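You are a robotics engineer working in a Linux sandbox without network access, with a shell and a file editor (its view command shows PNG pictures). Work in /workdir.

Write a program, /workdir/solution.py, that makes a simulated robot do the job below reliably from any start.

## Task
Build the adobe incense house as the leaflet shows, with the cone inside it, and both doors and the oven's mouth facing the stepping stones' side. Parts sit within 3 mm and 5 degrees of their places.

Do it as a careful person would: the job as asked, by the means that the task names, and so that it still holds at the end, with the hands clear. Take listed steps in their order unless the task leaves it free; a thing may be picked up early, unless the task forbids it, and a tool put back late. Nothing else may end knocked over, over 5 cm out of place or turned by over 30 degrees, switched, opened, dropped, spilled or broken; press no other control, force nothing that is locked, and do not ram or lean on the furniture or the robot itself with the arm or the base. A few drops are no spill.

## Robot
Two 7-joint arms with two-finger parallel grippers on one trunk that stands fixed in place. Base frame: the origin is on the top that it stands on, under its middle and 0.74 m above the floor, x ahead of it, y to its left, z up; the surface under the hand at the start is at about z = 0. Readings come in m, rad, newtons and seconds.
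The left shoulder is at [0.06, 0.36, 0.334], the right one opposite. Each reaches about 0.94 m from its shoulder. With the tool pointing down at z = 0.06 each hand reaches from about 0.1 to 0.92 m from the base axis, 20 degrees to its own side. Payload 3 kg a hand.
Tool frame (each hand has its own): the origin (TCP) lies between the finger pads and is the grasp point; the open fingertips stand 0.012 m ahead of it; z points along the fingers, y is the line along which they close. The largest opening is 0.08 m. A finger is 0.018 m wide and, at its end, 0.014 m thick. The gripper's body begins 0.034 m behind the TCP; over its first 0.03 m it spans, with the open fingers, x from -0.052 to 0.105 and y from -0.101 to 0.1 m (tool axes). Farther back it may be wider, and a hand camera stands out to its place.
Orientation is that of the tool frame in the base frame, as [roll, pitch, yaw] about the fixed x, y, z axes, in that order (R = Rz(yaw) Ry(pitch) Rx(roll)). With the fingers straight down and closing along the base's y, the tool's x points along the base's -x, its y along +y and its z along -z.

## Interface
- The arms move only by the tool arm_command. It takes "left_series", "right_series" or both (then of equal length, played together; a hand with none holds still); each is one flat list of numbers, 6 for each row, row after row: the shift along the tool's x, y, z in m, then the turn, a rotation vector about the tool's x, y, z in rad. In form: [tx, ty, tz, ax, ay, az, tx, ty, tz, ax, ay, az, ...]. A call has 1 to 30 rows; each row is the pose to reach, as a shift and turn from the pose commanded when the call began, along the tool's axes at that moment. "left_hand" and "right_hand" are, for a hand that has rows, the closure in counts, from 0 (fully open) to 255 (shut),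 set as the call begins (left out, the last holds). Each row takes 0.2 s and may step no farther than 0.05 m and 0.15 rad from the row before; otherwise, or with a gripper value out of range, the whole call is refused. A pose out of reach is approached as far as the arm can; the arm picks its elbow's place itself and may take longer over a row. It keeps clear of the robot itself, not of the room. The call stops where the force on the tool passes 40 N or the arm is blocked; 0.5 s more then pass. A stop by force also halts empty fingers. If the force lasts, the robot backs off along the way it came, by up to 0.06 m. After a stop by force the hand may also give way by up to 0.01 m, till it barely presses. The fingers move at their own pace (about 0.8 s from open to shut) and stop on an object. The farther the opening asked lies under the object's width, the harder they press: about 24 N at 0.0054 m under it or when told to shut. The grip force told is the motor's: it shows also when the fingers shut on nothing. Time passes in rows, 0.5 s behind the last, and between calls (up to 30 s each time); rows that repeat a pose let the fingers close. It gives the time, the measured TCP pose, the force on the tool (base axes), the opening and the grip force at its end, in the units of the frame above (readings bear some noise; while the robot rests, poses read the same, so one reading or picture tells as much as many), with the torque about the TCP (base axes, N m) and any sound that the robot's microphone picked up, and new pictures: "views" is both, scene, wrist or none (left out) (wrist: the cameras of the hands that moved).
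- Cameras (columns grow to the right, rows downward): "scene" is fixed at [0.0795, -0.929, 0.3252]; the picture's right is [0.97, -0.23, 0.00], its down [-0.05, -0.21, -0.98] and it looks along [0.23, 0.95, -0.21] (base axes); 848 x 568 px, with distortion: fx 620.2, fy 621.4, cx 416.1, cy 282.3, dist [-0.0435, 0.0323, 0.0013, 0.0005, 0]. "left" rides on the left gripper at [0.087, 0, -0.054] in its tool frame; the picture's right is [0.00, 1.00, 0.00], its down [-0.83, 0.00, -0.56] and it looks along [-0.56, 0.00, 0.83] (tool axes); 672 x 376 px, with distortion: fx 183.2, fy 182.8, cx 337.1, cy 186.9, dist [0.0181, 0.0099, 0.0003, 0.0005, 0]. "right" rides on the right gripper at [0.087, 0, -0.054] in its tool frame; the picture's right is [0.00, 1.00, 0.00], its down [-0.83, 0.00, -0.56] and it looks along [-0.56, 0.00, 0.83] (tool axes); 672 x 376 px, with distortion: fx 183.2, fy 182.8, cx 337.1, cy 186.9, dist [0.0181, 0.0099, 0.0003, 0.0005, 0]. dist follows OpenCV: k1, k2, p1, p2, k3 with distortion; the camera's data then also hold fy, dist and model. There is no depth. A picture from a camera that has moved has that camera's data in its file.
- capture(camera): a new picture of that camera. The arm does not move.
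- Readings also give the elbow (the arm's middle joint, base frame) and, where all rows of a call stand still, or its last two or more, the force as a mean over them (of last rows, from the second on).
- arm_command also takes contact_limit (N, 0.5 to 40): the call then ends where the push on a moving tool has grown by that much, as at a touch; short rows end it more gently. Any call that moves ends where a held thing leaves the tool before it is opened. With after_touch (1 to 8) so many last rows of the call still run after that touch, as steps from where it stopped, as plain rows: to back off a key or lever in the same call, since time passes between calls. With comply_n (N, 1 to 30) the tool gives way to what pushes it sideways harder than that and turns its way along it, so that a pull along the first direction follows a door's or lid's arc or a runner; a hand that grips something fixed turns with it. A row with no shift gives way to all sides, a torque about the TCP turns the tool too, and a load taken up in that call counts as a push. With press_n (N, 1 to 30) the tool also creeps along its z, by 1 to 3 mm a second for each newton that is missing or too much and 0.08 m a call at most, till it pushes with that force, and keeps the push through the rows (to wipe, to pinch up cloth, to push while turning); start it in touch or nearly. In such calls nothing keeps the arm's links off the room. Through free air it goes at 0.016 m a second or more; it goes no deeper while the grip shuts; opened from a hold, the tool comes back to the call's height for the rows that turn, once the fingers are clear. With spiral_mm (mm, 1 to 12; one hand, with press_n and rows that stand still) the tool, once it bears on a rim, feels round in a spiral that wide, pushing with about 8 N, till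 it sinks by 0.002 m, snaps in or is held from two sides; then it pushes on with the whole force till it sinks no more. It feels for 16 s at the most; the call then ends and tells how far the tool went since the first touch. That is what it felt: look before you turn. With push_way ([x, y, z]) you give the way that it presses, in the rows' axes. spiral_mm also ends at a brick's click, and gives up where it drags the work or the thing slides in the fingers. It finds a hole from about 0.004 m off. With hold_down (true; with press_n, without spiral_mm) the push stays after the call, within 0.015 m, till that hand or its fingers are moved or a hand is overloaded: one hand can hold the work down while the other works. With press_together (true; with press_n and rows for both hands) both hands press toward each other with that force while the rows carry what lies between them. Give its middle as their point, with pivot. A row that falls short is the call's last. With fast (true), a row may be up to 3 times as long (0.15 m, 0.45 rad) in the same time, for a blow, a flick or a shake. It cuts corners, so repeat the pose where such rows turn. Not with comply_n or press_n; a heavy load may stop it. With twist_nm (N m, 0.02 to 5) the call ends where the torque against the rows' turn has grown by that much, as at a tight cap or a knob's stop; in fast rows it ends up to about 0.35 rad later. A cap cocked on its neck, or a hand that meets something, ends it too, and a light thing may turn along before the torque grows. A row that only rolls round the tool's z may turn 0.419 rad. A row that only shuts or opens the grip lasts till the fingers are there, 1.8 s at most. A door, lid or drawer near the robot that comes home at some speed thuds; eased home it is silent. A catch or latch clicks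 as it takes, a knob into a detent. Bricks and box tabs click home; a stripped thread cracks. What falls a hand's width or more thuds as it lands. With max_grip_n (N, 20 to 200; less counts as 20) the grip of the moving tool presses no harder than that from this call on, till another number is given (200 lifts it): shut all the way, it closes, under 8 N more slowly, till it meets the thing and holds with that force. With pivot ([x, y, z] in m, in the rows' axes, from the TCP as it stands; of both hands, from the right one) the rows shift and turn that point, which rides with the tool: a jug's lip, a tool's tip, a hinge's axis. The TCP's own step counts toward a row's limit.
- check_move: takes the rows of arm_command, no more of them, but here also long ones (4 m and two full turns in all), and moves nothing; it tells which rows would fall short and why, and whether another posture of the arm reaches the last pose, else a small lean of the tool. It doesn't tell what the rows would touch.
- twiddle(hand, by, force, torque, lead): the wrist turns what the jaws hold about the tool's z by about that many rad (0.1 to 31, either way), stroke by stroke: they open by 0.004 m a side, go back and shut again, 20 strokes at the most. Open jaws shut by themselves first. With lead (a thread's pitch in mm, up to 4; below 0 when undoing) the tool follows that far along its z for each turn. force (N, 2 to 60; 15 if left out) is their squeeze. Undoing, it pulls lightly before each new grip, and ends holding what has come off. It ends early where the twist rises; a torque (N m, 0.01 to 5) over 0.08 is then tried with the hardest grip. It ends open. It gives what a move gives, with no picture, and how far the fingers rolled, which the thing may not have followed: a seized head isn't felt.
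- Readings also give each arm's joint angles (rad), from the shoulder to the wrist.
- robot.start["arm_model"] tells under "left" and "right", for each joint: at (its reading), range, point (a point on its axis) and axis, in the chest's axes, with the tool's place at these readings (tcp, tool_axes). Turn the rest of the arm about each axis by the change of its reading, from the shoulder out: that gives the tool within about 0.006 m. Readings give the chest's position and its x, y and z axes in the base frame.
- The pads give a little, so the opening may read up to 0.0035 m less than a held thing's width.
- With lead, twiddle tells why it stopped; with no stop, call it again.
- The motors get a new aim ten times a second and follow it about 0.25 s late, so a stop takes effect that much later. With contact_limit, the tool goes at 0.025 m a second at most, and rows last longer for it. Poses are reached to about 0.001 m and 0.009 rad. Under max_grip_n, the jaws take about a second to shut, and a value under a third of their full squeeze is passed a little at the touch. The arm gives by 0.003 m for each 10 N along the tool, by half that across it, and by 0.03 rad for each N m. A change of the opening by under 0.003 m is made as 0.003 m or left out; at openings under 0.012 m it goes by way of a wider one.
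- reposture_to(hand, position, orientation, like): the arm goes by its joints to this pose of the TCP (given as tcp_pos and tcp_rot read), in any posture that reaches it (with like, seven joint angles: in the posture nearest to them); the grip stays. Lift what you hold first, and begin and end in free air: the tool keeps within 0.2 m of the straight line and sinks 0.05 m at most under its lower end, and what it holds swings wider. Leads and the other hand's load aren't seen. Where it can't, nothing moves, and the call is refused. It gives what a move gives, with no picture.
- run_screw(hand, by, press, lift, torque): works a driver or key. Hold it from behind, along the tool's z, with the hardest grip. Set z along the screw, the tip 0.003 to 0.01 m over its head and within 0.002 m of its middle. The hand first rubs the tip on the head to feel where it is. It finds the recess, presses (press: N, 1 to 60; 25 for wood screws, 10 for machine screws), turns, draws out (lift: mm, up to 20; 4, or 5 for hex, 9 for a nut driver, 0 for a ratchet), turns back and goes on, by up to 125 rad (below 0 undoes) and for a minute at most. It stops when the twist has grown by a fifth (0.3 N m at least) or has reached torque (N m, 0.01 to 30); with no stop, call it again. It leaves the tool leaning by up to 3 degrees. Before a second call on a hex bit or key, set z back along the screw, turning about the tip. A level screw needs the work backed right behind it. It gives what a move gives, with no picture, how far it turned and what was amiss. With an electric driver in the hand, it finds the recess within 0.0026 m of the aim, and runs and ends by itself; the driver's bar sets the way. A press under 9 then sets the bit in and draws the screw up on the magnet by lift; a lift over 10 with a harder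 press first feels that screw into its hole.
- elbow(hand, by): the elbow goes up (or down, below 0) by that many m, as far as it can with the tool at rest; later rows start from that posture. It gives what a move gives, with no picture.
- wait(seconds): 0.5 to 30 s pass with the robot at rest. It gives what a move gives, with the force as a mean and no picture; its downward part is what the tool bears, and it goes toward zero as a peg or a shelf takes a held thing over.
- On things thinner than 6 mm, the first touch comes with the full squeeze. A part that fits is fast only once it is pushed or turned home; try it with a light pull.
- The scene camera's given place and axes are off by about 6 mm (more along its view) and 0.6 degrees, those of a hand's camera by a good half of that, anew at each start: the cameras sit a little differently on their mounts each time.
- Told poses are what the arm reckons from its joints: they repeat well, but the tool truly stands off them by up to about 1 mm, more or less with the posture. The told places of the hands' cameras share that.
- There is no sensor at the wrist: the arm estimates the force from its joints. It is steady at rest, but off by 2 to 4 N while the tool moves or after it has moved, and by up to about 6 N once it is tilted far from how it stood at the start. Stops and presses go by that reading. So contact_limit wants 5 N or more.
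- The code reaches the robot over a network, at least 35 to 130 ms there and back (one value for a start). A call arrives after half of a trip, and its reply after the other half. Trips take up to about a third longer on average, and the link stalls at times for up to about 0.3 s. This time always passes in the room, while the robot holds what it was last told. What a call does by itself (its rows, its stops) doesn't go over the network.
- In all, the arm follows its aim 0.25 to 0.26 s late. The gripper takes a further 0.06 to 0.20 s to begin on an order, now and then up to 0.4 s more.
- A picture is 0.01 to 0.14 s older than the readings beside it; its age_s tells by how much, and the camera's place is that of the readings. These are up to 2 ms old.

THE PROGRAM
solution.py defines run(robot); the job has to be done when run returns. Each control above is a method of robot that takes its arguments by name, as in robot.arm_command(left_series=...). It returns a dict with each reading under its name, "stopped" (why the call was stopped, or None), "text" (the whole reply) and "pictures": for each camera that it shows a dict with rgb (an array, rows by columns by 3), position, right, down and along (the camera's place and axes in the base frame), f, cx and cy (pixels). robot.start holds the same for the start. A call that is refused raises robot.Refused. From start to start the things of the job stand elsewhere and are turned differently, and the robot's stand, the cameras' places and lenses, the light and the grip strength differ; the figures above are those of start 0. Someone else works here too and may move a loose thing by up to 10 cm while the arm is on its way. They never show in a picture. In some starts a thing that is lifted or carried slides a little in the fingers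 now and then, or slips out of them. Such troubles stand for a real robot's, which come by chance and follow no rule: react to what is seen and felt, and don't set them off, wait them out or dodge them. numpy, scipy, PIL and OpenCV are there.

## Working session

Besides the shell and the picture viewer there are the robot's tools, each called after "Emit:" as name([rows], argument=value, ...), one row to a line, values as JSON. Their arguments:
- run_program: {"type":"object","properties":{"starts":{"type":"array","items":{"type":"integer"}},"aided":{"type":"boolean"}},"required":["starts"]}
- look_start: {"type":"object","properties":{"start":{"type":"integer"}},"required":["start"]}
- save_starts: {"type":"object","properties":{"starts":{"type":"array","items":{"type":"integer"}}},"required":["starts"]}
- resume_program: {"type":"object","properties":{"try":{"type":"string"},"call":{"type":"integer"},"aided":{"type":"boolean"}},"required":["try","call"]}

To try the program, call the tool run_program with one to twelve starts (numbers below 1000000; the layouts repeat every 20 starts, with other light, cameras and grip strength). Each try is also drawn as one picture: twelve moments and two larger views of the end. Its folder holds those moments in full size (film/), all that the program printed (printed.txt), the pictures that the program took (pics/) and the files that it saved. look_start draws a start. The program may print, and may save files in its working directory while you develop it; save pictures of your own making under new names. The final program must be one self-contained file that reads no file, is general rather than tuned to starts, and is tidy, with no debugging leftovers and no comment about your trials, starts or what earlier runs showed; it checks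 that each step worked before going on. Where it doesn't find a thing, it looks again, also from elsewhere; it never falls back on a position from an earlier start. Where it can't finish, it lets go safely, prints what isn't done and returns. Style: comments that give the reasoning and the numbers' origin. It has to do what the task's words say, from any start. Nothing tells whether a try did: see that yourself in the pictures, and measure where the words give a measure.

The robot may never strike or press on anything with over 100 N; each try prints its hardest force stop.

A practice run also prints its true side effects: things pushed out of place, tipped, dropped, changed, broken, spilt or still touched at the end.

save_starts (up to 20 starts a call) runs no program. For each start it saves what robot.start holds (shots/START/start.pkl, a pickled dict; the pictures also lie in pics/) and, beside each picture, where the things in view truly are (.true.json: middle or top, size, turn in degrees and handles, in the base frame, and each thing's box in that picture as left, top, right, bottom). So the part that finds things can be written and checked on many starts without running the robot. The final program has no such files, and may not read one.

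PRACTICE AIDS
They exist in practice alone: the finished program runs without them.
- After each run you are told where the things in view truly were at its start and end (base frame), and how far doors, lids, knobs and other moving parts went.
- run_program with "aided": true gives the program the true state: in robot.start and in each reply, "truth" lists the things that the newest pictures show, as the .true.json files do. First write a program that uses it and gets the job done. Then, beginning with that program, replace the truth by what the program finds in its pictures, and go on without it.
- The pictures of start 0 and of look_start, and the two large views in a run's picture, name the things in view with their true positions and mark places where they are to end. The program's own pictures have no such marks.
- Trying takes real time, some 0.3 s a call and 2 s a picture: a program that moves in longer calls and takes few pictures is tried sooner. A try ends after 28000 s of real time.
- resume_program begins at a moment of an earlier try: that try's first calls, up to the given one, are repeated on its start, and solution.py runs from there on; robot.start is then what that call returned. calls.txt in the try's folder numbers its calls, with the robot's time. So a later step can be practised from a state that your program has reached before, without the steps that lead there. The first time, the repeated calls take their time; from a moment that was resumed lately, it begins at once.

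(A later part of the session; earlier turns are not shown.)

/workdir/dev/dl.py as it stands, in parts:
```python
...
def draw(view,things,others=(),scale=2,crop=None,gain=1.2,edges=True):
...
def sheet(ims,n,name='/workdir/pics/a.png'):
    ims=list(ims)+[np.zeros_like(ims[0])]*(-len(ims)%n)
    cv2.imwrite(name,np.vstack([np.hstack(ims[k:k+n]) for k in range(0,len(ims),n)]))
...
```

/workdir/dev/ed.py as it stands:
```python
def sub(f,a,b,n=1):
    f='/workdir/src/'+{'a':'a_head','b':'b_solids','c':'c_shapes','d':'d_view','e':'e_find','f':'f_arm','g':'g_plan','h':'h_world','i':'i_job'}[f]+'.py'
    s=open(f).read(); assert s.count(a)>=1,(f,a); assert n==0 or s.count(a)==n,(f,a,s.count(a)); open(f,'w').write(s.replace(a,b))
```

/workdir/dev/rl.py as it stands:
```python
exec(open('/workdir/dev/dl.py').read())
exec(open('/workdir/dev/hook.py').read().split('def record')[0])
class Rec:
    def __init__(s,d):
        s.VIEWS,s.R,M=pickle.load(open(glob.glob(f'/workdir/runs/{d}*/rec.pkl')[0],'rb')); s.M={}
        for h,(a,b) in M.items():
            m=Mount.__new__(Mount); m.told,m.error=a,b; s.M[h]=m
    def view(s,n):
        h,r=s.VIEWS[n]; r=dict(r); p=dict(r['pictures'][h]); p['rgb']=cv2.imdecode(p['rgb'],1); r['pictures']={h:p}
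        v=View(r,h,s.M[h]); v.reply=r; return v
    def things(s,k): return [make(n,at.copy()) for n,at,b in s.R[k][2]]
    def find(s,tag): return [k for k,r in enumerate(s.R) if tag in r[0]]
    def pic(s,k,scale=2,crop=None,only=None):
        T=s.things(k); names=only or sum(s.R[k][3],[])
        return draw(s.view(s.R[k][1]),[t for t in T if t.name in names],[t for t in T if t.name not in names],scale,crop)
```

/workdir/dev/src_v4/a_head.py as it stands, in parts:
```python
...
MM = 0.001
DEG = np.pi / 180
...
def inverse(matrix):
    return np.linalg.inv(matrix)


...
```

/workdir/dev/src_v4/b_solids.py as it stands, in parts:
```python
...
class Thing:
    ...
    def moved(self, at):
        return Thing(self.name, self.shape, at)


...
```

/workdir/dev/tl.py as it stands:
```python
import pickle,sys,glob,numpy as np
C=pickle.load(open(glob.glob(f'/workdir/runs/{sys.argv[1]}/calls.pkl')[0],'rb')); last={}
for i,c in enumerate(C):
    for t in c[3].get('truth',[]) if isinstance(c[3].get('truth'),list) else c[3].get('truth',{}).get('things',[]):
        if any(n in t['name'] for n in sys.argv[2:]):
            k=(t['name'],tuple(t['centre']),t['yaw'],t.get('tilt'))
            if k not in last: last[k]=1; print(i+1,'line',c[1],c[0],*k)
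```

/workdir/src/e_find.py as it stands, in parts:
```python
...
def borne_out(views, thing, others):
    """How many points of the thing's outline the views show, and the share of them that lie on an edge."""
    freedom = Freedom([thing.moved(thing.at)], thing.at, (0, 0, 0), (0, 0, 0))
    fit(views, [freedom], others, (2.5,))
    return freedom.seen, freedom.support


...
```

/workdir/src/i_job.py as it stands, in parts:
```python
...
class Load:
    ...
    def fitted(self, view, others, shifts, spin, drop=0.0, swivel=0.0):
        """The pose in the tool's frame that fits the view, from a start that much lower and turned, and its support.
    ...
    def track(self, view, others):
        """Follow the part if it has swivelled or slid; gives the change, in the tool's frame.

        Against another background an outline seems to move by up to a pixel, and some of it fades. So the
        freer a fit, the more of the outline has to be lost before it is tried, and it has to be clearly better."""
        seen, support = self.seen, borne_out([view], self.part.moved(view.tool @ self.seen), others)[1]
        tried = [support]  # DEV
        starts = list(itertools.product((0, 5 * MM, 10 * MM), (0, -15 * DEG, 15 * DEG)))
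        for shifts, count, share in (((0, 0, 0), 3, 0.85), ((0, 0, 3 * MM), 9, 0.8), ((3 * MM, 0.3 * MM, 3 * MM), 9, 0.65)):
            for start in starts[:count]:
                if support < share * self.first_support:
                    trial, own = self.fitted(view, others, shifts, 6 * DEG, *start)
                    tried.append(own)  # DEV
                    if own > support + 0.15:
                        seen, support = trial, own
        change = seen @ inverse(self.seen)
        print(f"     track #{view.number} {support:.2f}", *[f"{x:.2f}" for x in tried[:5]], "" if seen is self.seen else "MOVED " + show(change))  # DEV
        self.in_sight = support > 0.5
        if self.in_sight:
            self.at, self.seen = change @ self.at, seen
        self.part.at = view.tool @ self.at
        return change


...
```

```bash
cd /workdir && export OMP_NUM_THREADS=1 && sed -i 's/v=View(r,h,s.M\[h\]); v.reply=r; return v/v=View(r,h,s.M[h]); v.reply=r; v.number=n; return v/' dev/rl.py; (python3 dev/t55.py '022_*' '023_start7[458]' > /tmp/o1 2>&1 &  python3 dev/t55.py '023_start7[27]' '023_start9*' '023_start102' > /tmp/o2 2>&1; wait); cat /tmp/o1 /tmp/o2
```

```text
02280 chimney 113 0.94 0.02 true [ 0.0 -1.0 18.0] got [ 3.8 -0.0 12.6] sw 6 x 0 BAD 
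02280 chimney 114 0.94 0.49 true [ 0.0 -1.0 18.0] got [ 2.1 -0.0 15.6] sw -2 x 0 BAD 
02280 chimney 115 0.94 0.96 true [-0.0 -1.0 18.0] got [ 2.1 -0.0 15.6] sw -2 x 0 BAD 
02280 chimney 116 0.94 1.00 true [-0.0 -1.0 18.0] got [ 2.1 -0.0 15.6] sw -2 x 0 BAD 
02280 chimney 117 0.94 1.00 true [-0.0 -1.0 18.0] got [ 2.1 -0.0 15.6] sw -2 x 0 BAD 
02280 chimney 118 0.94 0.98 true [ 1.0 -1.0 18.0] got [ 2.1 -0.0 15.6] sw -2 x 0 BAD 
02280 chimney 119 0.94 1.00 true [ 1.0 -1.0 18.0] got [ 2.1 -0.0 15.6] sw -2 x 0  
02280 chimney 120 0.94 1.00 true [-0.0 -1.0 18.0] got [ 2.1 -0.0 15.6] sw -2 x 0 BAD 
02280 chimney 121 0.94 1.00 true [ 0.0 -1.0 18.0] got [ 2.1 -0.0 15.6] sw -2 x 0 BAD 
02280 chimney 122 0.94 1.00 true [ 0.0 -1.0 18.0] got [ 2.1 -0.0 15.6] sw -2 x 0 BAD 
02280 chimney 123 0.94 1.00 true [-0.0 -0.0 18.0] got [ 2.1 -0.0 15.6] sw -2 x 0 BAD 
02280 roof 165 0.92 0.31 true [-0.0 -0.0  6.0] got [ 0.1 -0.0  6.1] sw 0 x 0  
02293 beam 76 0.95 0.82 true [-1.0  0.0  4.0] got [-0.0  0.0  0.0] sw 0 x 49 BAD 
02293 beam 77 0.95 0.96 true [-0.0 -0.0  4.0] got [-0.0 -0.0  0.9] sw -1 x 49 BAD 
02293 oven 145 0.79 0.26 true [-0.0  0.0  4.0] got [-1.1  0.0  4.6] sw -1 x -1  
02374 beam 68 0.94 0.71 true [-0.0  0.0  4.0] got [ 0.0 -0.0  0.0] sw 0 x 49 BAD 
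02374 beam 69 0.94 0.90 true [-0.0 -0.0  4.0] got [ 0.0 -0.0  0.0] sw 0 x 49 BAD 
02374 beam 70 0.94 0.89 true [ 0.0 -0.0  3.0] got [ 0.0 -0.0  0.0] sw 0 x 49 BAD 
02374 beam 76 1.00 0.51 true [-0.0  0.0  2.0] got [-0.2 -0.0  4.3] sw -5 x 49  
02374 beam 77 1.00 0.95 true [ 0.0  0.0  2.0] got [-0.2 -0.0  4.3] sw -5 x 49 BAD 
02374 beam 78 1.00 0.84 true [-0.0  0.0  2.0] got [-0.2 -0.0  4.3] sw -5 x 49 BAD 
02374 oven 114 0.89 0.33 true [ 0.0  0.0  4.0] got [ 0.1  0.0  3.3] sw 3 x 0  
02374 oven 117 0.89 0.57 true [-0.0  1.0 10.0] got [ 0.5  0.0  9.6] sw 2 x 0  
02375 oven 108 0.87 0.61 true [ 1.0  1.0 -0.0] got [ 0.0  0.0 -0.8] sw 0 x 1  
222
023102 oven 114 0.94 0.18 true [-0.0  0.0  4.0] got [-1.7 -0.0  3.0] sw 11 x -3  
023102 oven 225 0.71 0.20 true [ 1.0 -0.0  5.0] got [ 1.5  0.0  5.1] sw -9 x 0  
02377 beam 68 1.00 0.91 true [-1.0  1.0  2.0] got [ 0.0  0.0  0.0] sw 0 x 49  
02377 roof 113 0.98 0.22 true [-1.0 -1.0  3.0] got [-0.0  0.0  2.6] sw 0 x 0  
02377 chimney 127 0.80 0.28 true [-0.0 -0.0  3.0] got [ 1.1 -0.0  2.6] sw 7 x 1  
02377 chimney 128 0.80 0.75 true [-1.0 -0.0  5.0] got [ 1.1 -0.0  2.6] sw 7 x 1 BAD 
02377 chimney 129 0.80 0.60 true [-1.0 -0.0  4.0] got [ 1.1 -0.0  2.6] sw 7 x 1 BAD 
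02377 chimney 130 0.80 0.70 true [-1.0 -1.0  4.0] got [ 1.1 -0.0  2.6] sw 7 x 1  
02396 beam 76 0.90 0.60 true [-1.0 -0.0  3.0] got [ 0.0  0.0  0.0] sw 0 x 49 BAD 
02396 beam 78 0.90 0.72 true [-1.0 -0.0  2.0] got [-0.3  0.0  4.0] sw -5 x 49  
192
```

```bash
cd /workdir && export OMP_NUM_THREADS=1 && cat > /tmp/e4.py <<'E'
exec(open('/workdir/dev/ed.py').read())
s=open('/workdir/src/i_job.py').read()
a=s.index('        Against another background an outline'); b=s.index('        change = seen @ inverse(self.seen)')
s=s[:a]+'''        Against another background an outline seems to move by up to a pixel, and some of it fades. So a
        change has to be clearly better borne out, and a mixed one is tried only where no simple one will do."""
        seen, support = self.seen, borne_out([view], self.part.moved(view.tool @ self.seen), others)[1]
        tried = [support]  # DEV
        drops, swivels = np.array([0, 5, 10, 16]) * MM, np.array([0, -15, 15]) * DEG
        simple = [(Z * 3 * MM, 0, drop, 0) for drop in drops] + [((0, 0, 0), 6 * DEG, 0, swivel) for swivel in swivels]
        mixed = [((2 * MM, 0.3 * MM, 3 * MM), 6 * DEG, *start) for start in itertools.product(drops, swivels)]
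        for share, motions in ((0.85, simple), (0.7, mixed)):
            if support < share * self.first_support:
                trial, own = max((self.fitted(view, others, *motion) for motion in motions), key=lambda result: result[1])
                tried.append(own)  # DEV
                if own > support + 0.15:
                    seen, support = trial, own
'''+s[b:]
open('/workdir/src/i_job.py','w').write(s)
E
python3 /tmp/e4.py; (python3 dev/t55.py '022_*' '023_start7[458]' > /tmp/o1 2>&1 &  python3 dev/t55.py '023_start7[27]' '023_start9*' '023_start102' '021_*' > /tmp/o2 2>&1; wait); cat /tmp/o1 /tmp/o2 | grep -v "chimney 1[12][6-9]\|chimney 12[0-3]"
```

```text
02280 chimney 113 0.94 0.02 true [ 0.0 -1.0 18.0] got [  0.0   0.0  17.6] sw 0 x 0  
02280 roof 165 0.92 0.31 true [-0.0 -0.0  6.0] got [ 0.0 -0.0  6.1] sw 0 x 0  
02293 beam 76 0.95 0.82 true [-1.0  0.0  4.0] got [-0.0  0.0  0.0] sw 0 x 49 BAD 
02293 beam 77 0.95 0.96 true [-0.0 -0.0  4.0] got [-0.1 -0.0  2.4] sw -3 x 49  
02293 oven 145 0.79 0.26 true [-0.0  0.0  4.0] got [-1.0  0.0  4.4] sw 0 x -1  
02374 beam 68 0.94 0.71 true [-0.0  0.0  4.0] got [ 0.0 -0.0  0.0] sw 0 x 49 BAD 
02374 beam 69 0.94 0.90 true [-0.0 -0.0  4.0] got [ 0.0 -0.0  0.0] sw 0 x 49 BAD 
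02374 beam 70 0.94 0.89 true [ 0.0 -0.0  3.0] got [ 0.0 -0.0  0.0] sw 0 x 49 BAD 
02374 beam 76 1.00 0.51 true [-0.0  0.0  2.0] got [-0.2 -0.0  4.3] sw -5 x 49  
02374 beam 77 1.00 0.95 true [ 0.0  0.0  2.0] got [-0.2 -0.0  4.3] sw -5 x 49 BAD 
02374 beam 78 1.00 0.84 true [-0.0  0.0  2.0] got [-0.2 -0.0  4.3] sw -5 x 49 BAD 
02374 oven 114 0.89 0.33 true [ 0.0  0.0  4.0] got [-0.0  0.0  4.1] sw 0 x 0  
02374 oven 117 0.89 0.57 true [-0.0  1.0 10.0] got [ 0.4  0.0  9.9] sw 0 x 0  
02375 beam 79 0.98 0.79 true [ 1.0 -0.0  1.0] got [-4.5  0.4 10.0] sw -11 x 49 BAD 
02375 oven 108 0.87 0.61 true [ 1.0  1.0 -0.0] got [ 0.0  0.0 -0.8] sw 0 x 1  
02378 beam 91 0.90 0.75 true [-0.0 -1.0  0.0] got [ 0.2 -0.2  0.7] sw -1 x 49  
222
02166 beam 44 0.72 0.55 true [ 0.0 -0.0  0.0] got [-0.2  0.0 -0.0] sw -4 x 0  
023102 oven 114 0.94 0.18 true [-0.0  0.0  4.0] got [-1.3 -0.0  3.2] sw 2 x -3  
023102 oven 225 0.71 0.20 true [ 1.0 -0.0  5.0] got [-0.0  0.0  5.5] sw 0 x 0  
02377 beam 68 1.00 0.91 true [-1.0  1.0  2.0] got [ 0.0  0.0  0.0] sw 0 x 49  
02377 roof 113 0.98 0.22 true [-1.0 -1.0  3.0] got [-0.0  0.0  2.6] sw 0 x 0  
02377 chimney 130 0.80 0.70 true [-1.0 -1.0  4.0] got [ 6.8 -0.2 12.1] sw 24 x 1 BAD 
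02391 beam 68 0.90 0.73 true [ 0.0 -1.0 -0.0] got [ 0.0 -0.0 -0.6] sw 0 x 49  
02396 beam 76 0.90 0.60 true [-1.0 -0.0  3.0] got [ 0.0  0.0  0.0] sw 0 x 49 BAD 
02396 beam 78 0.90 0.72 true [-1.0 -0.0  2.0] got [-0.4  0.0  4.7] sw -6 x 49 BAD 
266
```

```bash
cd /workdir && export OMP_NUM_THREADS=1 && awk '/== chimney/{c++} c>=1{print NR": "$0}' runs/023_start77/log.txt | grep -v "newest\|posture\|measure\|look plan\|shown\|trim\|guides" | cut -c1-150 | head -34; python3 dev/tl.py 023_start77 chimney | tail -9; python3 - <<'E'
exec(open('/workdir/dev/rl.py').read())
ims=[]
for run,ns in (('023_start75',(78,79)),('023_start77',(126,127,130,131))):
    r=Rec(run)
    for n in ns:
        im=draw(r.view(n),[],[],2.5); ims.append(cv2.getRectSubPix(im,(280,560),(336*2.5,210*2.5)))
sheet(ims,6)
E
```

```text
406: == chimney pot 1096.2
407:   plan chimney left cost 2.6 [128.5 -204.1 21.2 -103.0 12.0 -0.0] [320.2 -90.1 91.0 -104.2 12.0 -0.1] 8 4 0.18
410:    check: left 4/8 [128.7 -204.0 111.1 -183.2 0.0 0.0] the arm would meet the robot's body short by 0.0 m and 0.367 rad
411:    check: left 3/8 [128.6 -204.2 111.1 -43.2 3.1 -0.0] the arm would meet the robot's body short by 0.0 m and 0.314 rad
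412:    check: left 3/8 [128.6 -204.2 111.1 -163.2 -8.2 -0.0] the arm would meet the other arm short by 0.0 m and 0.105 rad
413:    check: left 3/8 [128.6 -204.2 111.1 -43.2 -8.2 -0.0] the arm would meet the robot's body short by 0.0 m and 0.419 rad
414:    check: left 3/6 [128.7 -204.0 111.1 -48.2 0.0 0.0] the arm would meet the robot's body short by 0.0 m and 0.279 rad
415:    check: left 3/6 [128.7 -204.0 111.1 -158.2 -15.0 0.0] the arm would meet the other arm short by 0.0 m and 0.367 rad
416:    check: left 3/6 [128.7 -204.0 111.1 -48.2 -15.0 0.0] the arm would meet the robot's body short by 0.0 m and 0.401 rad
419:      feel [0.1 -0.1 -0.7 0.3 0.2 -0.1] False [1.1, 2.0, 1.7] 0.042
423:    grip chimney 0.021 35.5 [1.7, 1.4, 2.2]
424:      held 0.78 [0.1 -0.0 -0.4 0.0 -0.1 0.0]
425:      track #127 0.69 0.28 0.29 0.28 0.48 0.55 MOVED [-0.3 -0.0 2.3 0.0 13.1 -0.0]
426:      house #127 | plinth 571 0.86 [-0.1 0.6 -0.1 -0.3 0.4 -0.2]
428:      track #128 0.75 0.75 0.69 0.49 0.73 0.75 
429:      house #128 | plinth 461 0.75 [0.1 -0.5 -0.1 -0.5 0.4 -0.0]
431:      feel [-0.2 -0.7 0.1 0.1 0.1 0.1] False [3.2, 0.3, 1.5] 0.0204
432:      track #129 1.00 0.60 0.73 0.33 0.54 1.00 MOVED [0.2 -0.0 0.4 0.0 0.1 -0.0]
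433:      house #129 | plinth 429 0.61 [-0.2 0.9 1.5 0.2 0.2 -0.1]
436:       call 689 arm_command stopped in row 9 (left hand): the force on the tool changed by as much as was asked; the commanded pose now lies on th
437:      feel [0.6 -0.1 11.0 0.0 -0.1 0.2] True [1.8, 0.1, 2.5] 0.0204
438:    lowered chimney pot: 9.5 mm left (0, 0) 0.0
439:      track #130 0.91 0.70 0.91 MOVED [0.1 0.0 -0.0 -0.0 -2.3 -0.0]
440:      house #130 | plinth 421 0.75 [0.1 -0.4 0.6 -0.2 0.0 0.4]
443:      feel [0.1 -0.0 2.5 -0.1 -0.1 -0.0] False [1.3, 1.1, 6.9] 0.0202
444:    lowered chimney pot: 1.0 mm left (-0.8, 0) 0.0
445:      house #131 | plinth 465 0.81 [0.3 -0.5 -0.4 -0.5 0.1 -0.2]
446:      seated #131 | chimney 46 0.89 [-0.5 -1.3 0.5 0.5 -0.1 0.0]
447:    seated chimney pot: 0.55 [-0.6 0.5 1.5 0.7 -0.2 105.1]
449: == dome oven 1185.3
450:   heading oven 35 [425.0 -36.0 0.4 0.0 -0.0 -68.2]
454:      feel [0.6 -0.2 -0.2 -0.1 0.3 -0.2] False [0.0, 2.8, 0.6] 0.0795
457:   heading oven 90 [425.1 -36.0 0.4 -0.0 -0.0 -70.2]
461:   plan oven left cost 17.9 [425.8 -35.8 31.1 -40.7 -36.0 0.0] [273.4 -166.6 37.9 -59.4 -36.3 -0.4] 7 4 0.18
684 line 430 arm_command chimney pot (0.321, -0.095, 0.095) -32.0 4
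687 line 434 arm_command chimney pot (0.321, -0.093, 0.096) -33.0 4
688 line 434 arm_command chimney pot (0.321, -0.093, 0.097) -33.0 4
689 line 435 arm_command chimney pot (0.321, -0.093, 0.093) -32.0 3
690 line 438 arm_command chimney pot (0.32, -0.093, 0.096) -32.0 3
693 line 441 arm_command chimney pot (0.321, -0.093, 0.095) -32.0 2
694 line 441 arm_command chimney pot (0.321, -0.092, 0.095) -32.0 2
695 line 442 arm_command chimney pot (0.321, -0.092, 0.084) -31.0 1
696 line 444 arm_command chimney pot (0.321, -0.092, 0.084) -31.0 0
```

View /workdir/pics/a.png

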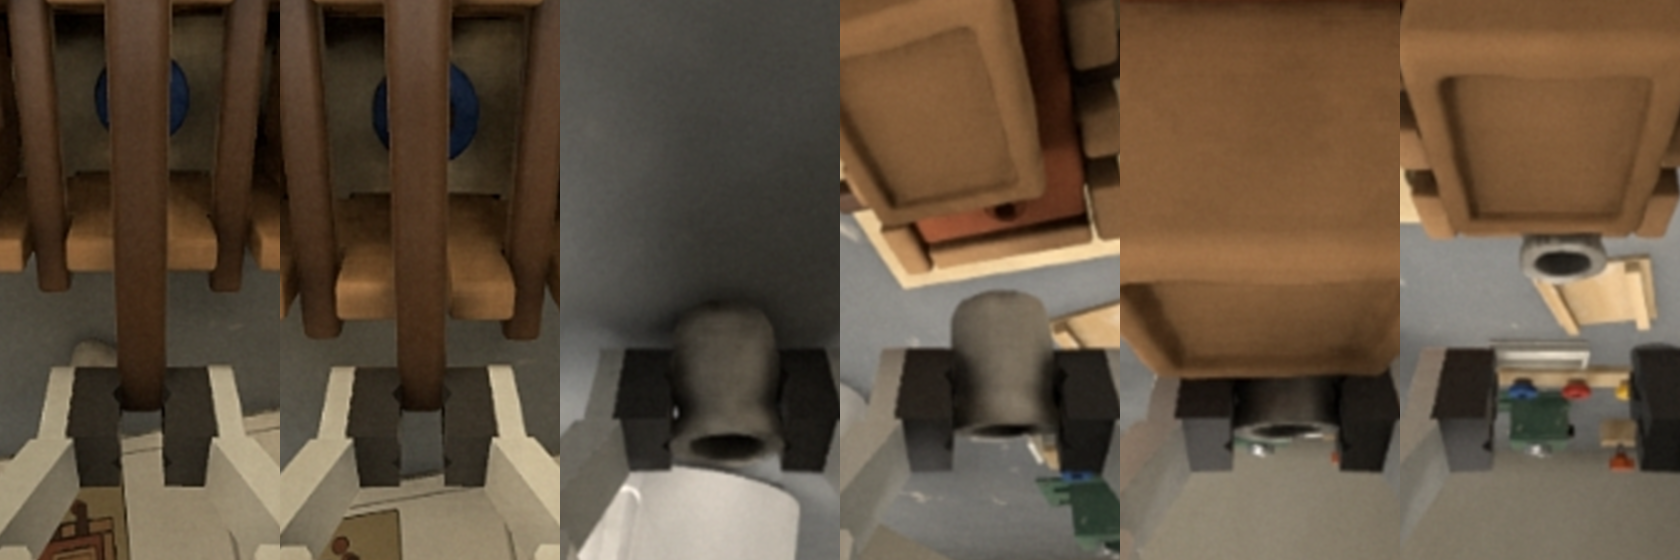

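```bash
cd /workdir; cp -r src dev/src_v5 2>/dev/null; wc -l src/*; ls dev runs | head -150
```

```text
    58 src/a_head.py
   157 src/b_solids.py
   136 src/c_shapes.py
   285 src/d_view.py
   342 src/e_find.py
   193 src/f_arm.py
   337 src/g_plan.py
   391 src/h_world.py
   571 src/i_job.py
  2470 total
dev:
ba.py
cache.pkl
col.pkl
col.py
col2.py
dl.py
dr.py
e1.py
e2.py
e3.py
e4.py
e5.py
ed.py
err.py
hook.py
layouts.pkl
mkcache.py
pfit.pkl
plan_dry.py
pshapes.py
res.py
res2.py
rl.py
sfit.py
slide.py
sp.py
src_v1
src_v2
src_v3
src_v4
src_v5
t1.py
t10.py
t11.py
t12.py
t13.py
t14.py
t15.py
t16.py
t17.py
t18.py
t19.py
t2.py
t20.py
t21.py
t22.py
t23.py
t24.py
t3.py
t30.py
t31.py
t32.py
t33.py
t34.py
t35.py
t4.py
t40.py
t41.py
t42.py
t43.py
t44.py
t45.py
t46.py
t47.py
t48.py
t49.py
t5.py
t50.py
t51.py
t52.py
t53.py
t54.py
t55.py
t6.py
t7.py
t8.py
t9.py
tl.py
vlib.py
x1.py
x2.py
x3.py
x4.py
x5.py
x6.py
x7.py
xarm.py
xlib.py
xlib2.py

runs:
002_start3
003_start3
004_start0
005_start1
006_start1
007_start13
007_start14
007_start2
007_start7
008_start0
008_start10
008_start4
009_start21
009_start23
009_start25
009_start26
009_start28
009_start29
009_start31
009_start32
009_start35
009_start36
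009_start37
009_start38
010_start1
011_start0
011_start1
012_start0
012_start1
012_start2
012_start4
012_start5
012_start6
013_start5
014_start5
015_start1
015_start3
015_start4
015_start5
015_start7
015_start8
016_start5
017_start2
018_start2
019_start2
020_start40
020_start42
020_start49
020_start50
020_start53
020_start59
021_start61
021_start63
021_start64
021_start66
021_start67
021_start68
022_start71
```

```bash
cd /workdir; cat src/a_head.py src/c_shapes.py
```

```text
import functools
import itertools

import cv2
import numpy as np
from scipy import fft, ndimage
from scipy.spatial import ConvexHull
from scipy.spatial.transform import Rotation

MM = 0.001
DEG = np.pi / 180
SIDE = {"left": 1, "right": -1}
X, Y, Z = np.eye(3)


# ----------------------------------------------------------------------------
# Poses (4 x 4 matrices, metres)
# ----------------------------------------------------------------------------

def pose(shift=(0, 0, 0), turn=(0, 0, 0)):
    matrix = np.eye(4)
    matrix[:3, :3] = Rotation.from_rotvec(np.array(turn, float)).as_matrix()
    matrix[:3, 3] = shift
    return matrix


def flat_pose(x, y, yaw=0.0, z=0.0):
    return pose((x, y, z), (0, 0, yaw))


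def lifted(matrix, height):
    return pose((0, 0, height)) @ matrix


def inverse(matrix):
    return np.linalg.inv(matrix)


def apply(matrix, points):
    return np.asarray(points) @ matrix[:3, :3].T + matrix[:3, 3]


def yaw_of(matrix):
    return np.arctan2(matrix[1, 0] - matrix[0, 1], matrix[0, 0] + matrix[1, 1])


def tilt_of(matrix):
    return np.arccos(np.clip(matrix[2, 2], -1, 1))


def wrap(angle, period=2 * np.pi):
    return (angle + period / 2) % period - period / 2


def unit(vectors):
    return vectors / (np.linalg.norm(vectors, axis=-1, keepdims=True) + 1e-12)


# ----------------------------------------------------------------------------
# The kit. Sizes (mm) are measured on the parts. Each part's frame has its origin under
# its middle and its axes as they lie in the finished house: x along the plinth toward
# the oven's end, -y toward the stepping stones.
# ----------------------------------------------------------------------------

HOUSE_AT, OVEN_AT, CACTUS_AT = (-36, 14), (66, -30), (68, 34)
STONES = [(-60.5, -37), (-52, -49), (-35, -55.7), (-17, -54.7), (1.5, -51.7), (19.5, -53.7)]
BLOCK_AT, SPIGOT_AT = (-18, 0), (27, 4)


def rod(start, end, radius, colour):
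    ball = np.vstack([circle(0, 0, radius * np.sin(a), radius * np.cos(a), 12) for a in np.linspace(-1.3, 1.3, 6)])
    return Piece(np.vstack([ball + start, ball + end]), colour)


def teal_panel(xs, zs, y):
    """A painted door or window, standing 1 mm out of a front face."""
    rim = [(xs[a], y - 1, zs[b]) for a, b in ((0, 0), (1, 0), (1, 1), (0, 1), (0, 0))]
    return block(xs, (y - 1, y + 1), zs, "teal"), Mark(rim, (0, -1, 0), "adobe")


def make_plinth():
    x, y = HOUSE_AT
    rims = [rectangle(x, y - 33, 14, 71.6, 11.6), rectangle(x, y + 33, 14, 51.6, 11.6),
            rectangle(x - 51, y, 14, 11.6, 31.6), rectangle(x + 51, y, 14, 11.6, 31.6),
            circle(x, y, 14, 16.8), circle(*OVEN_AT, 14, 21.8), circle(*CACTUS_AT, 14, 13.8)]
    stones = [turned([(6, 13), (6, 14.3)], "tile", *at, sides=12) for at in STONES]
    return Shape([block((-105, 105), (-68, 68), (0, 14), "sand", 2)] + stones,
                 [Mark(rim, Z, "sand") for rim in rims])


def back_opening(xs, zs):
    return Mark([(xs[a], 5, zs[b]) for a, b in ((0, 0), (0, 1), (1, 1), (1, 0), (0, 0))], Y, "adobe")


def make_long_wall(half_tab, panels=(), openings=()):
    """A wall on a 6 mm tab, with three notches for the beams."""
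    pieces = [block((-56, 56), (-5, 5), (6, 47), "adobe", 1.8), block((-half_tab, half_tab), (-5, 5), (0, 12), "adobe", 0.5)]
    pieces += [block(xs, (-5, 5), (36, 66.7), "adobe", 1.8) for xs in ((-56, -31.8), (-20.5, -5.7), (5.7, 20.5), (31.8, 56))]
    return Shape(pieces + [piece for piece, _ in panels], [rim for _, rim in panels] + list(openings))


def make_room():
    panels = [teal_panel((-13.3, -2.5), (1.5, 20.5), -18), teal_panel((5, 13.7), (11.5, 19.7), -18)]
    return Shape([block((-21, 21), (-18, 18), (0, 32.5), "adobe", 1.7)] + [piece for piece, _ in panels],
                 [rim for _, rim in panels] + [Mark(rectangle(0, 0, 0, 19.4, 19.4)[::-1], -Z, "adobe")])


def make_oven():
    def radius(z):
        return 20.9 * np.sqrt(1 - (np.maximum(z - 17, 0) / 23.1) ** 2)

    heights = np.r_[0, 17 + 23.1 * np.sin(np.linspace(0, 1.5, 9))]
    arch = np.linspace(0, np.pi, 13)
    x, z = np.r_[7.3, 7.3 * np.cos(arch), -7.3], np.r_[10, 17.5 + 7.3 * np.sin(arch), 10]
    rim = np.c_[x, -np.sqrt(radius(z) ** 2 - x ** 2), z]
    # From above the lit sill shows through the foot of the mouth; only the top is always black.
    dark = Piece([(a, -radius(c) * depth, c) for a, c in ((-6, 18), (6, 18), (-3.5, 23.5), (3.5, 23.5))
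                  for depth in (0.85, 1.005)], "soot")
    return Shape([turned(list(zip(radius(heights), heights)), "cream"), dark], [Mark(rim, unit(rim * (1, 1, 0)), "cream")])


def make_cactus():
    pieces = [turned([(12.2, 0), (12.9, 1), (12.9, 20.4)], "tile"), rod((0, 0, 15), (0, 0, 62.3), 6.5, "green")]
    for x, elbow, top in ((12.8, 43.3, 55.4), (-12.8, 36.3, 48.2)):
        pieces += [rod((0, 0, elbow), (x, 0, elbow), 3.7, "green"), rod((x, 0, elbow), (x, 0, top), 3.7, "green")]
    return Shape(pieces)


SHAPES = {
    "plinth": make_plinth(),
    "holder": Shape([turned([(15.1, 0), (16.1, 1), (16.1, 14.8), (15.1, 15.8)], "blue")],
                    [Mark(circle(0, 0, 15.8, 8.4), Z, "blue")]),
    "cone": Shape([turned([(7.3, 0), (7.3, 17.3), (1.3, 32)], "char")]),
    "door wall": make_long_wall(35, [teal_panel((-33, -10.5), (8.5, 42), -5), teal_panel((14.5, 34), (20.5, 39.7), -5)],
                                [back_opening((-30, -13.5), (11.5, 39)), back_opening((17.5, 31), (23.5, 36.7))]),
    "plain wall": make_long_wall(25),
    "short wall": Shape([block((-27, 27), (-5, 5), (6, 66.7), "adobe", 1.8), block((-15, 15), (-5, 5), (0, 12), "adobe", 0.5)]),
    "beam": Shape([block((-52, 52), (-5, 5), (0, 10), "timber", (1.2, 2.6, 2.6))]),
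    "roof": Shape([block((-45, 45), (-27, 27), (0, 6.6), "tile", 1.8), block((-27, -9), (-9, 9), (3, 20.6), "tile", 1.2),
                   turned([(6, 3), (6, 14.7), (5, 15.7)], "tile", *SPIGOT_AT)],
                  [Mark(circle(*SPIGOT_AT, 15.7, 3), Z, "tile"), Mark(circle(*SPIGOT_AT, 0, 3)[::-1], -Z, "tile")]),
    "room": make_room(),
    "chimney": Shape([turned([(9.8, 0), (10.5, 1), (11.1, 12.2), (9.7, 19.8)], "cream"),
                      turned([(9.7, 19.8), (10.2, 23), (10.7, 26)], "cream")],
                     [Mark(circle(0, 0, 26, 6.8), Z, "cream"), Mark(circle(0, 0, 0, 6.8)[::-1], -Z, "cream")]),
    "oven": make_oven(),
    "cactus": make_cactus(),
    # What the walls and the beams dry on.
    "rack": Shape([block((-69.7, 69.7), (-64, 64), (0, 15.3), "sand", 0.8)]),
    "board": Shape([block((-42, 42), (-55, 55), (0, 6), "sand", 0.5)]
                   + [block((x - 5, x + 5), (-55, 55), (0, 14), "sand", 0.5) for x in (-30, 30)]),
    # The tall things near the kit: leaflets on their stands, and a neighbouring kit's steel tube.
    "leaflet": Shape([Piece([(x, y, z) for y in (-210, 210) for x, z in ((0, 0), (135, 265), (193, 0))], "cream")]),
    "barrel": Shape([turned([(25.5, 0), (25.5, 16), (18, 21)], "steel", sides=16),
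                     turned([(18, 0), (18, 100)], "steel", sides=16),
                     turned([(14, 90), (14, 100.05)], "bore", sides=16)],
                    [Mark(circle(0, 0, 100, 14.5), Z, "steel")]),
}

ROUND = ("holder", "cone", "chimney", "barrel")
# Seen from where the hand holds them, the outlines of these tell nothing of their heading.
SEEM_ROUND = ROUND + ("oven", "cactus")

# The hand in the tool frame: the data sheet's outline, divided up as the cameras show it.
FINGER = Shape([block((-9.3, 9.3), (0, 14.3), (-8, 12), "hand"),
                Piece([(x, y, z) for x in (-10.5, 10.5) for y, z in ((6, -8), (15, -8), (27, -34), (14, -34))], "hand"),
                block((-10.5, 10.5), (0, 27), (-36, -27), "hand")])
PALM = Shape([block((-31, 31), (-101, 101), (-105, -34), "hand", 6)])
FITTINGS = Shape([block((-52, -25), (-22, 22), (-90, -42), "hand"), block((72, 110), (-16, 16), (-88, -48), "hand"),
                  block((25, 80), (-12, 12), (-110, -62), "hand"),
                  turned([(50, -105), (62, -130), (62, -300)], "hand", sides=12)])
# Three corners of a finger's dark pad, as the hand's own camera sees them.
PAD_CORNERS = np.array([(8.8, 9.3, 8.7), (8.8, 9.4, -5.4), (-8.8, 8.4, -6.25)])

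SHOULDER = {hand: np.array([0.06, 0.36 * side]) for hand, side in SIDE.items()}
ARM_FOOT = Shape([turned([(74, 0), (70, 60), (58, 140)], "robot", sides=16), turned([(60, 0), (62, 400)], "robot", sides=16),
                  Piece([(x, y * s, z) for s in (-1, 1) for x, y, z in ((0, 74, 0), (-130, 95, 0), (-130, 50, 90), (0, 55, 110))], "robot")])
MAST = Thing("robot", Shape([Piece(np.vstack([circle(0, 0, 0, 36, 12), circle(-90, 0, 400, 36, 12)]), "robot")]), np.eye(4))
BODY = [MAST] + [Thing("robot", ARM_FOOT, flat_pose(*at)) for at in SHOULDER.values()]
# The controller keeps a hand about 30 mm off the arms' feet and shoulders.
ARM_SPACE = Shape([turned([(92, 0), (92, 160)], "robot", sides=24), turned([(92, 160), (118, 260), (118, 400)], "robot", sides=16)])
KEEP_OUT = [MAST] + [Thing("robot", ARM_SPACE, flat_pose(*at)) for at in SHOULDER.values()]


def hand_things(tool, opening):
    """The palm and the two fingers."""
    return [Thing("hand", PALM, tool), Thing("hand", FINGER, tool @ flat_pose(0, opening / 2)),
            Thing("hand", FINGER, tool @ flat_pose(0, -opening / 2, np.pi))]


def make(kind, at):
    return Thing(kind, SHAPES[kind], at)
```

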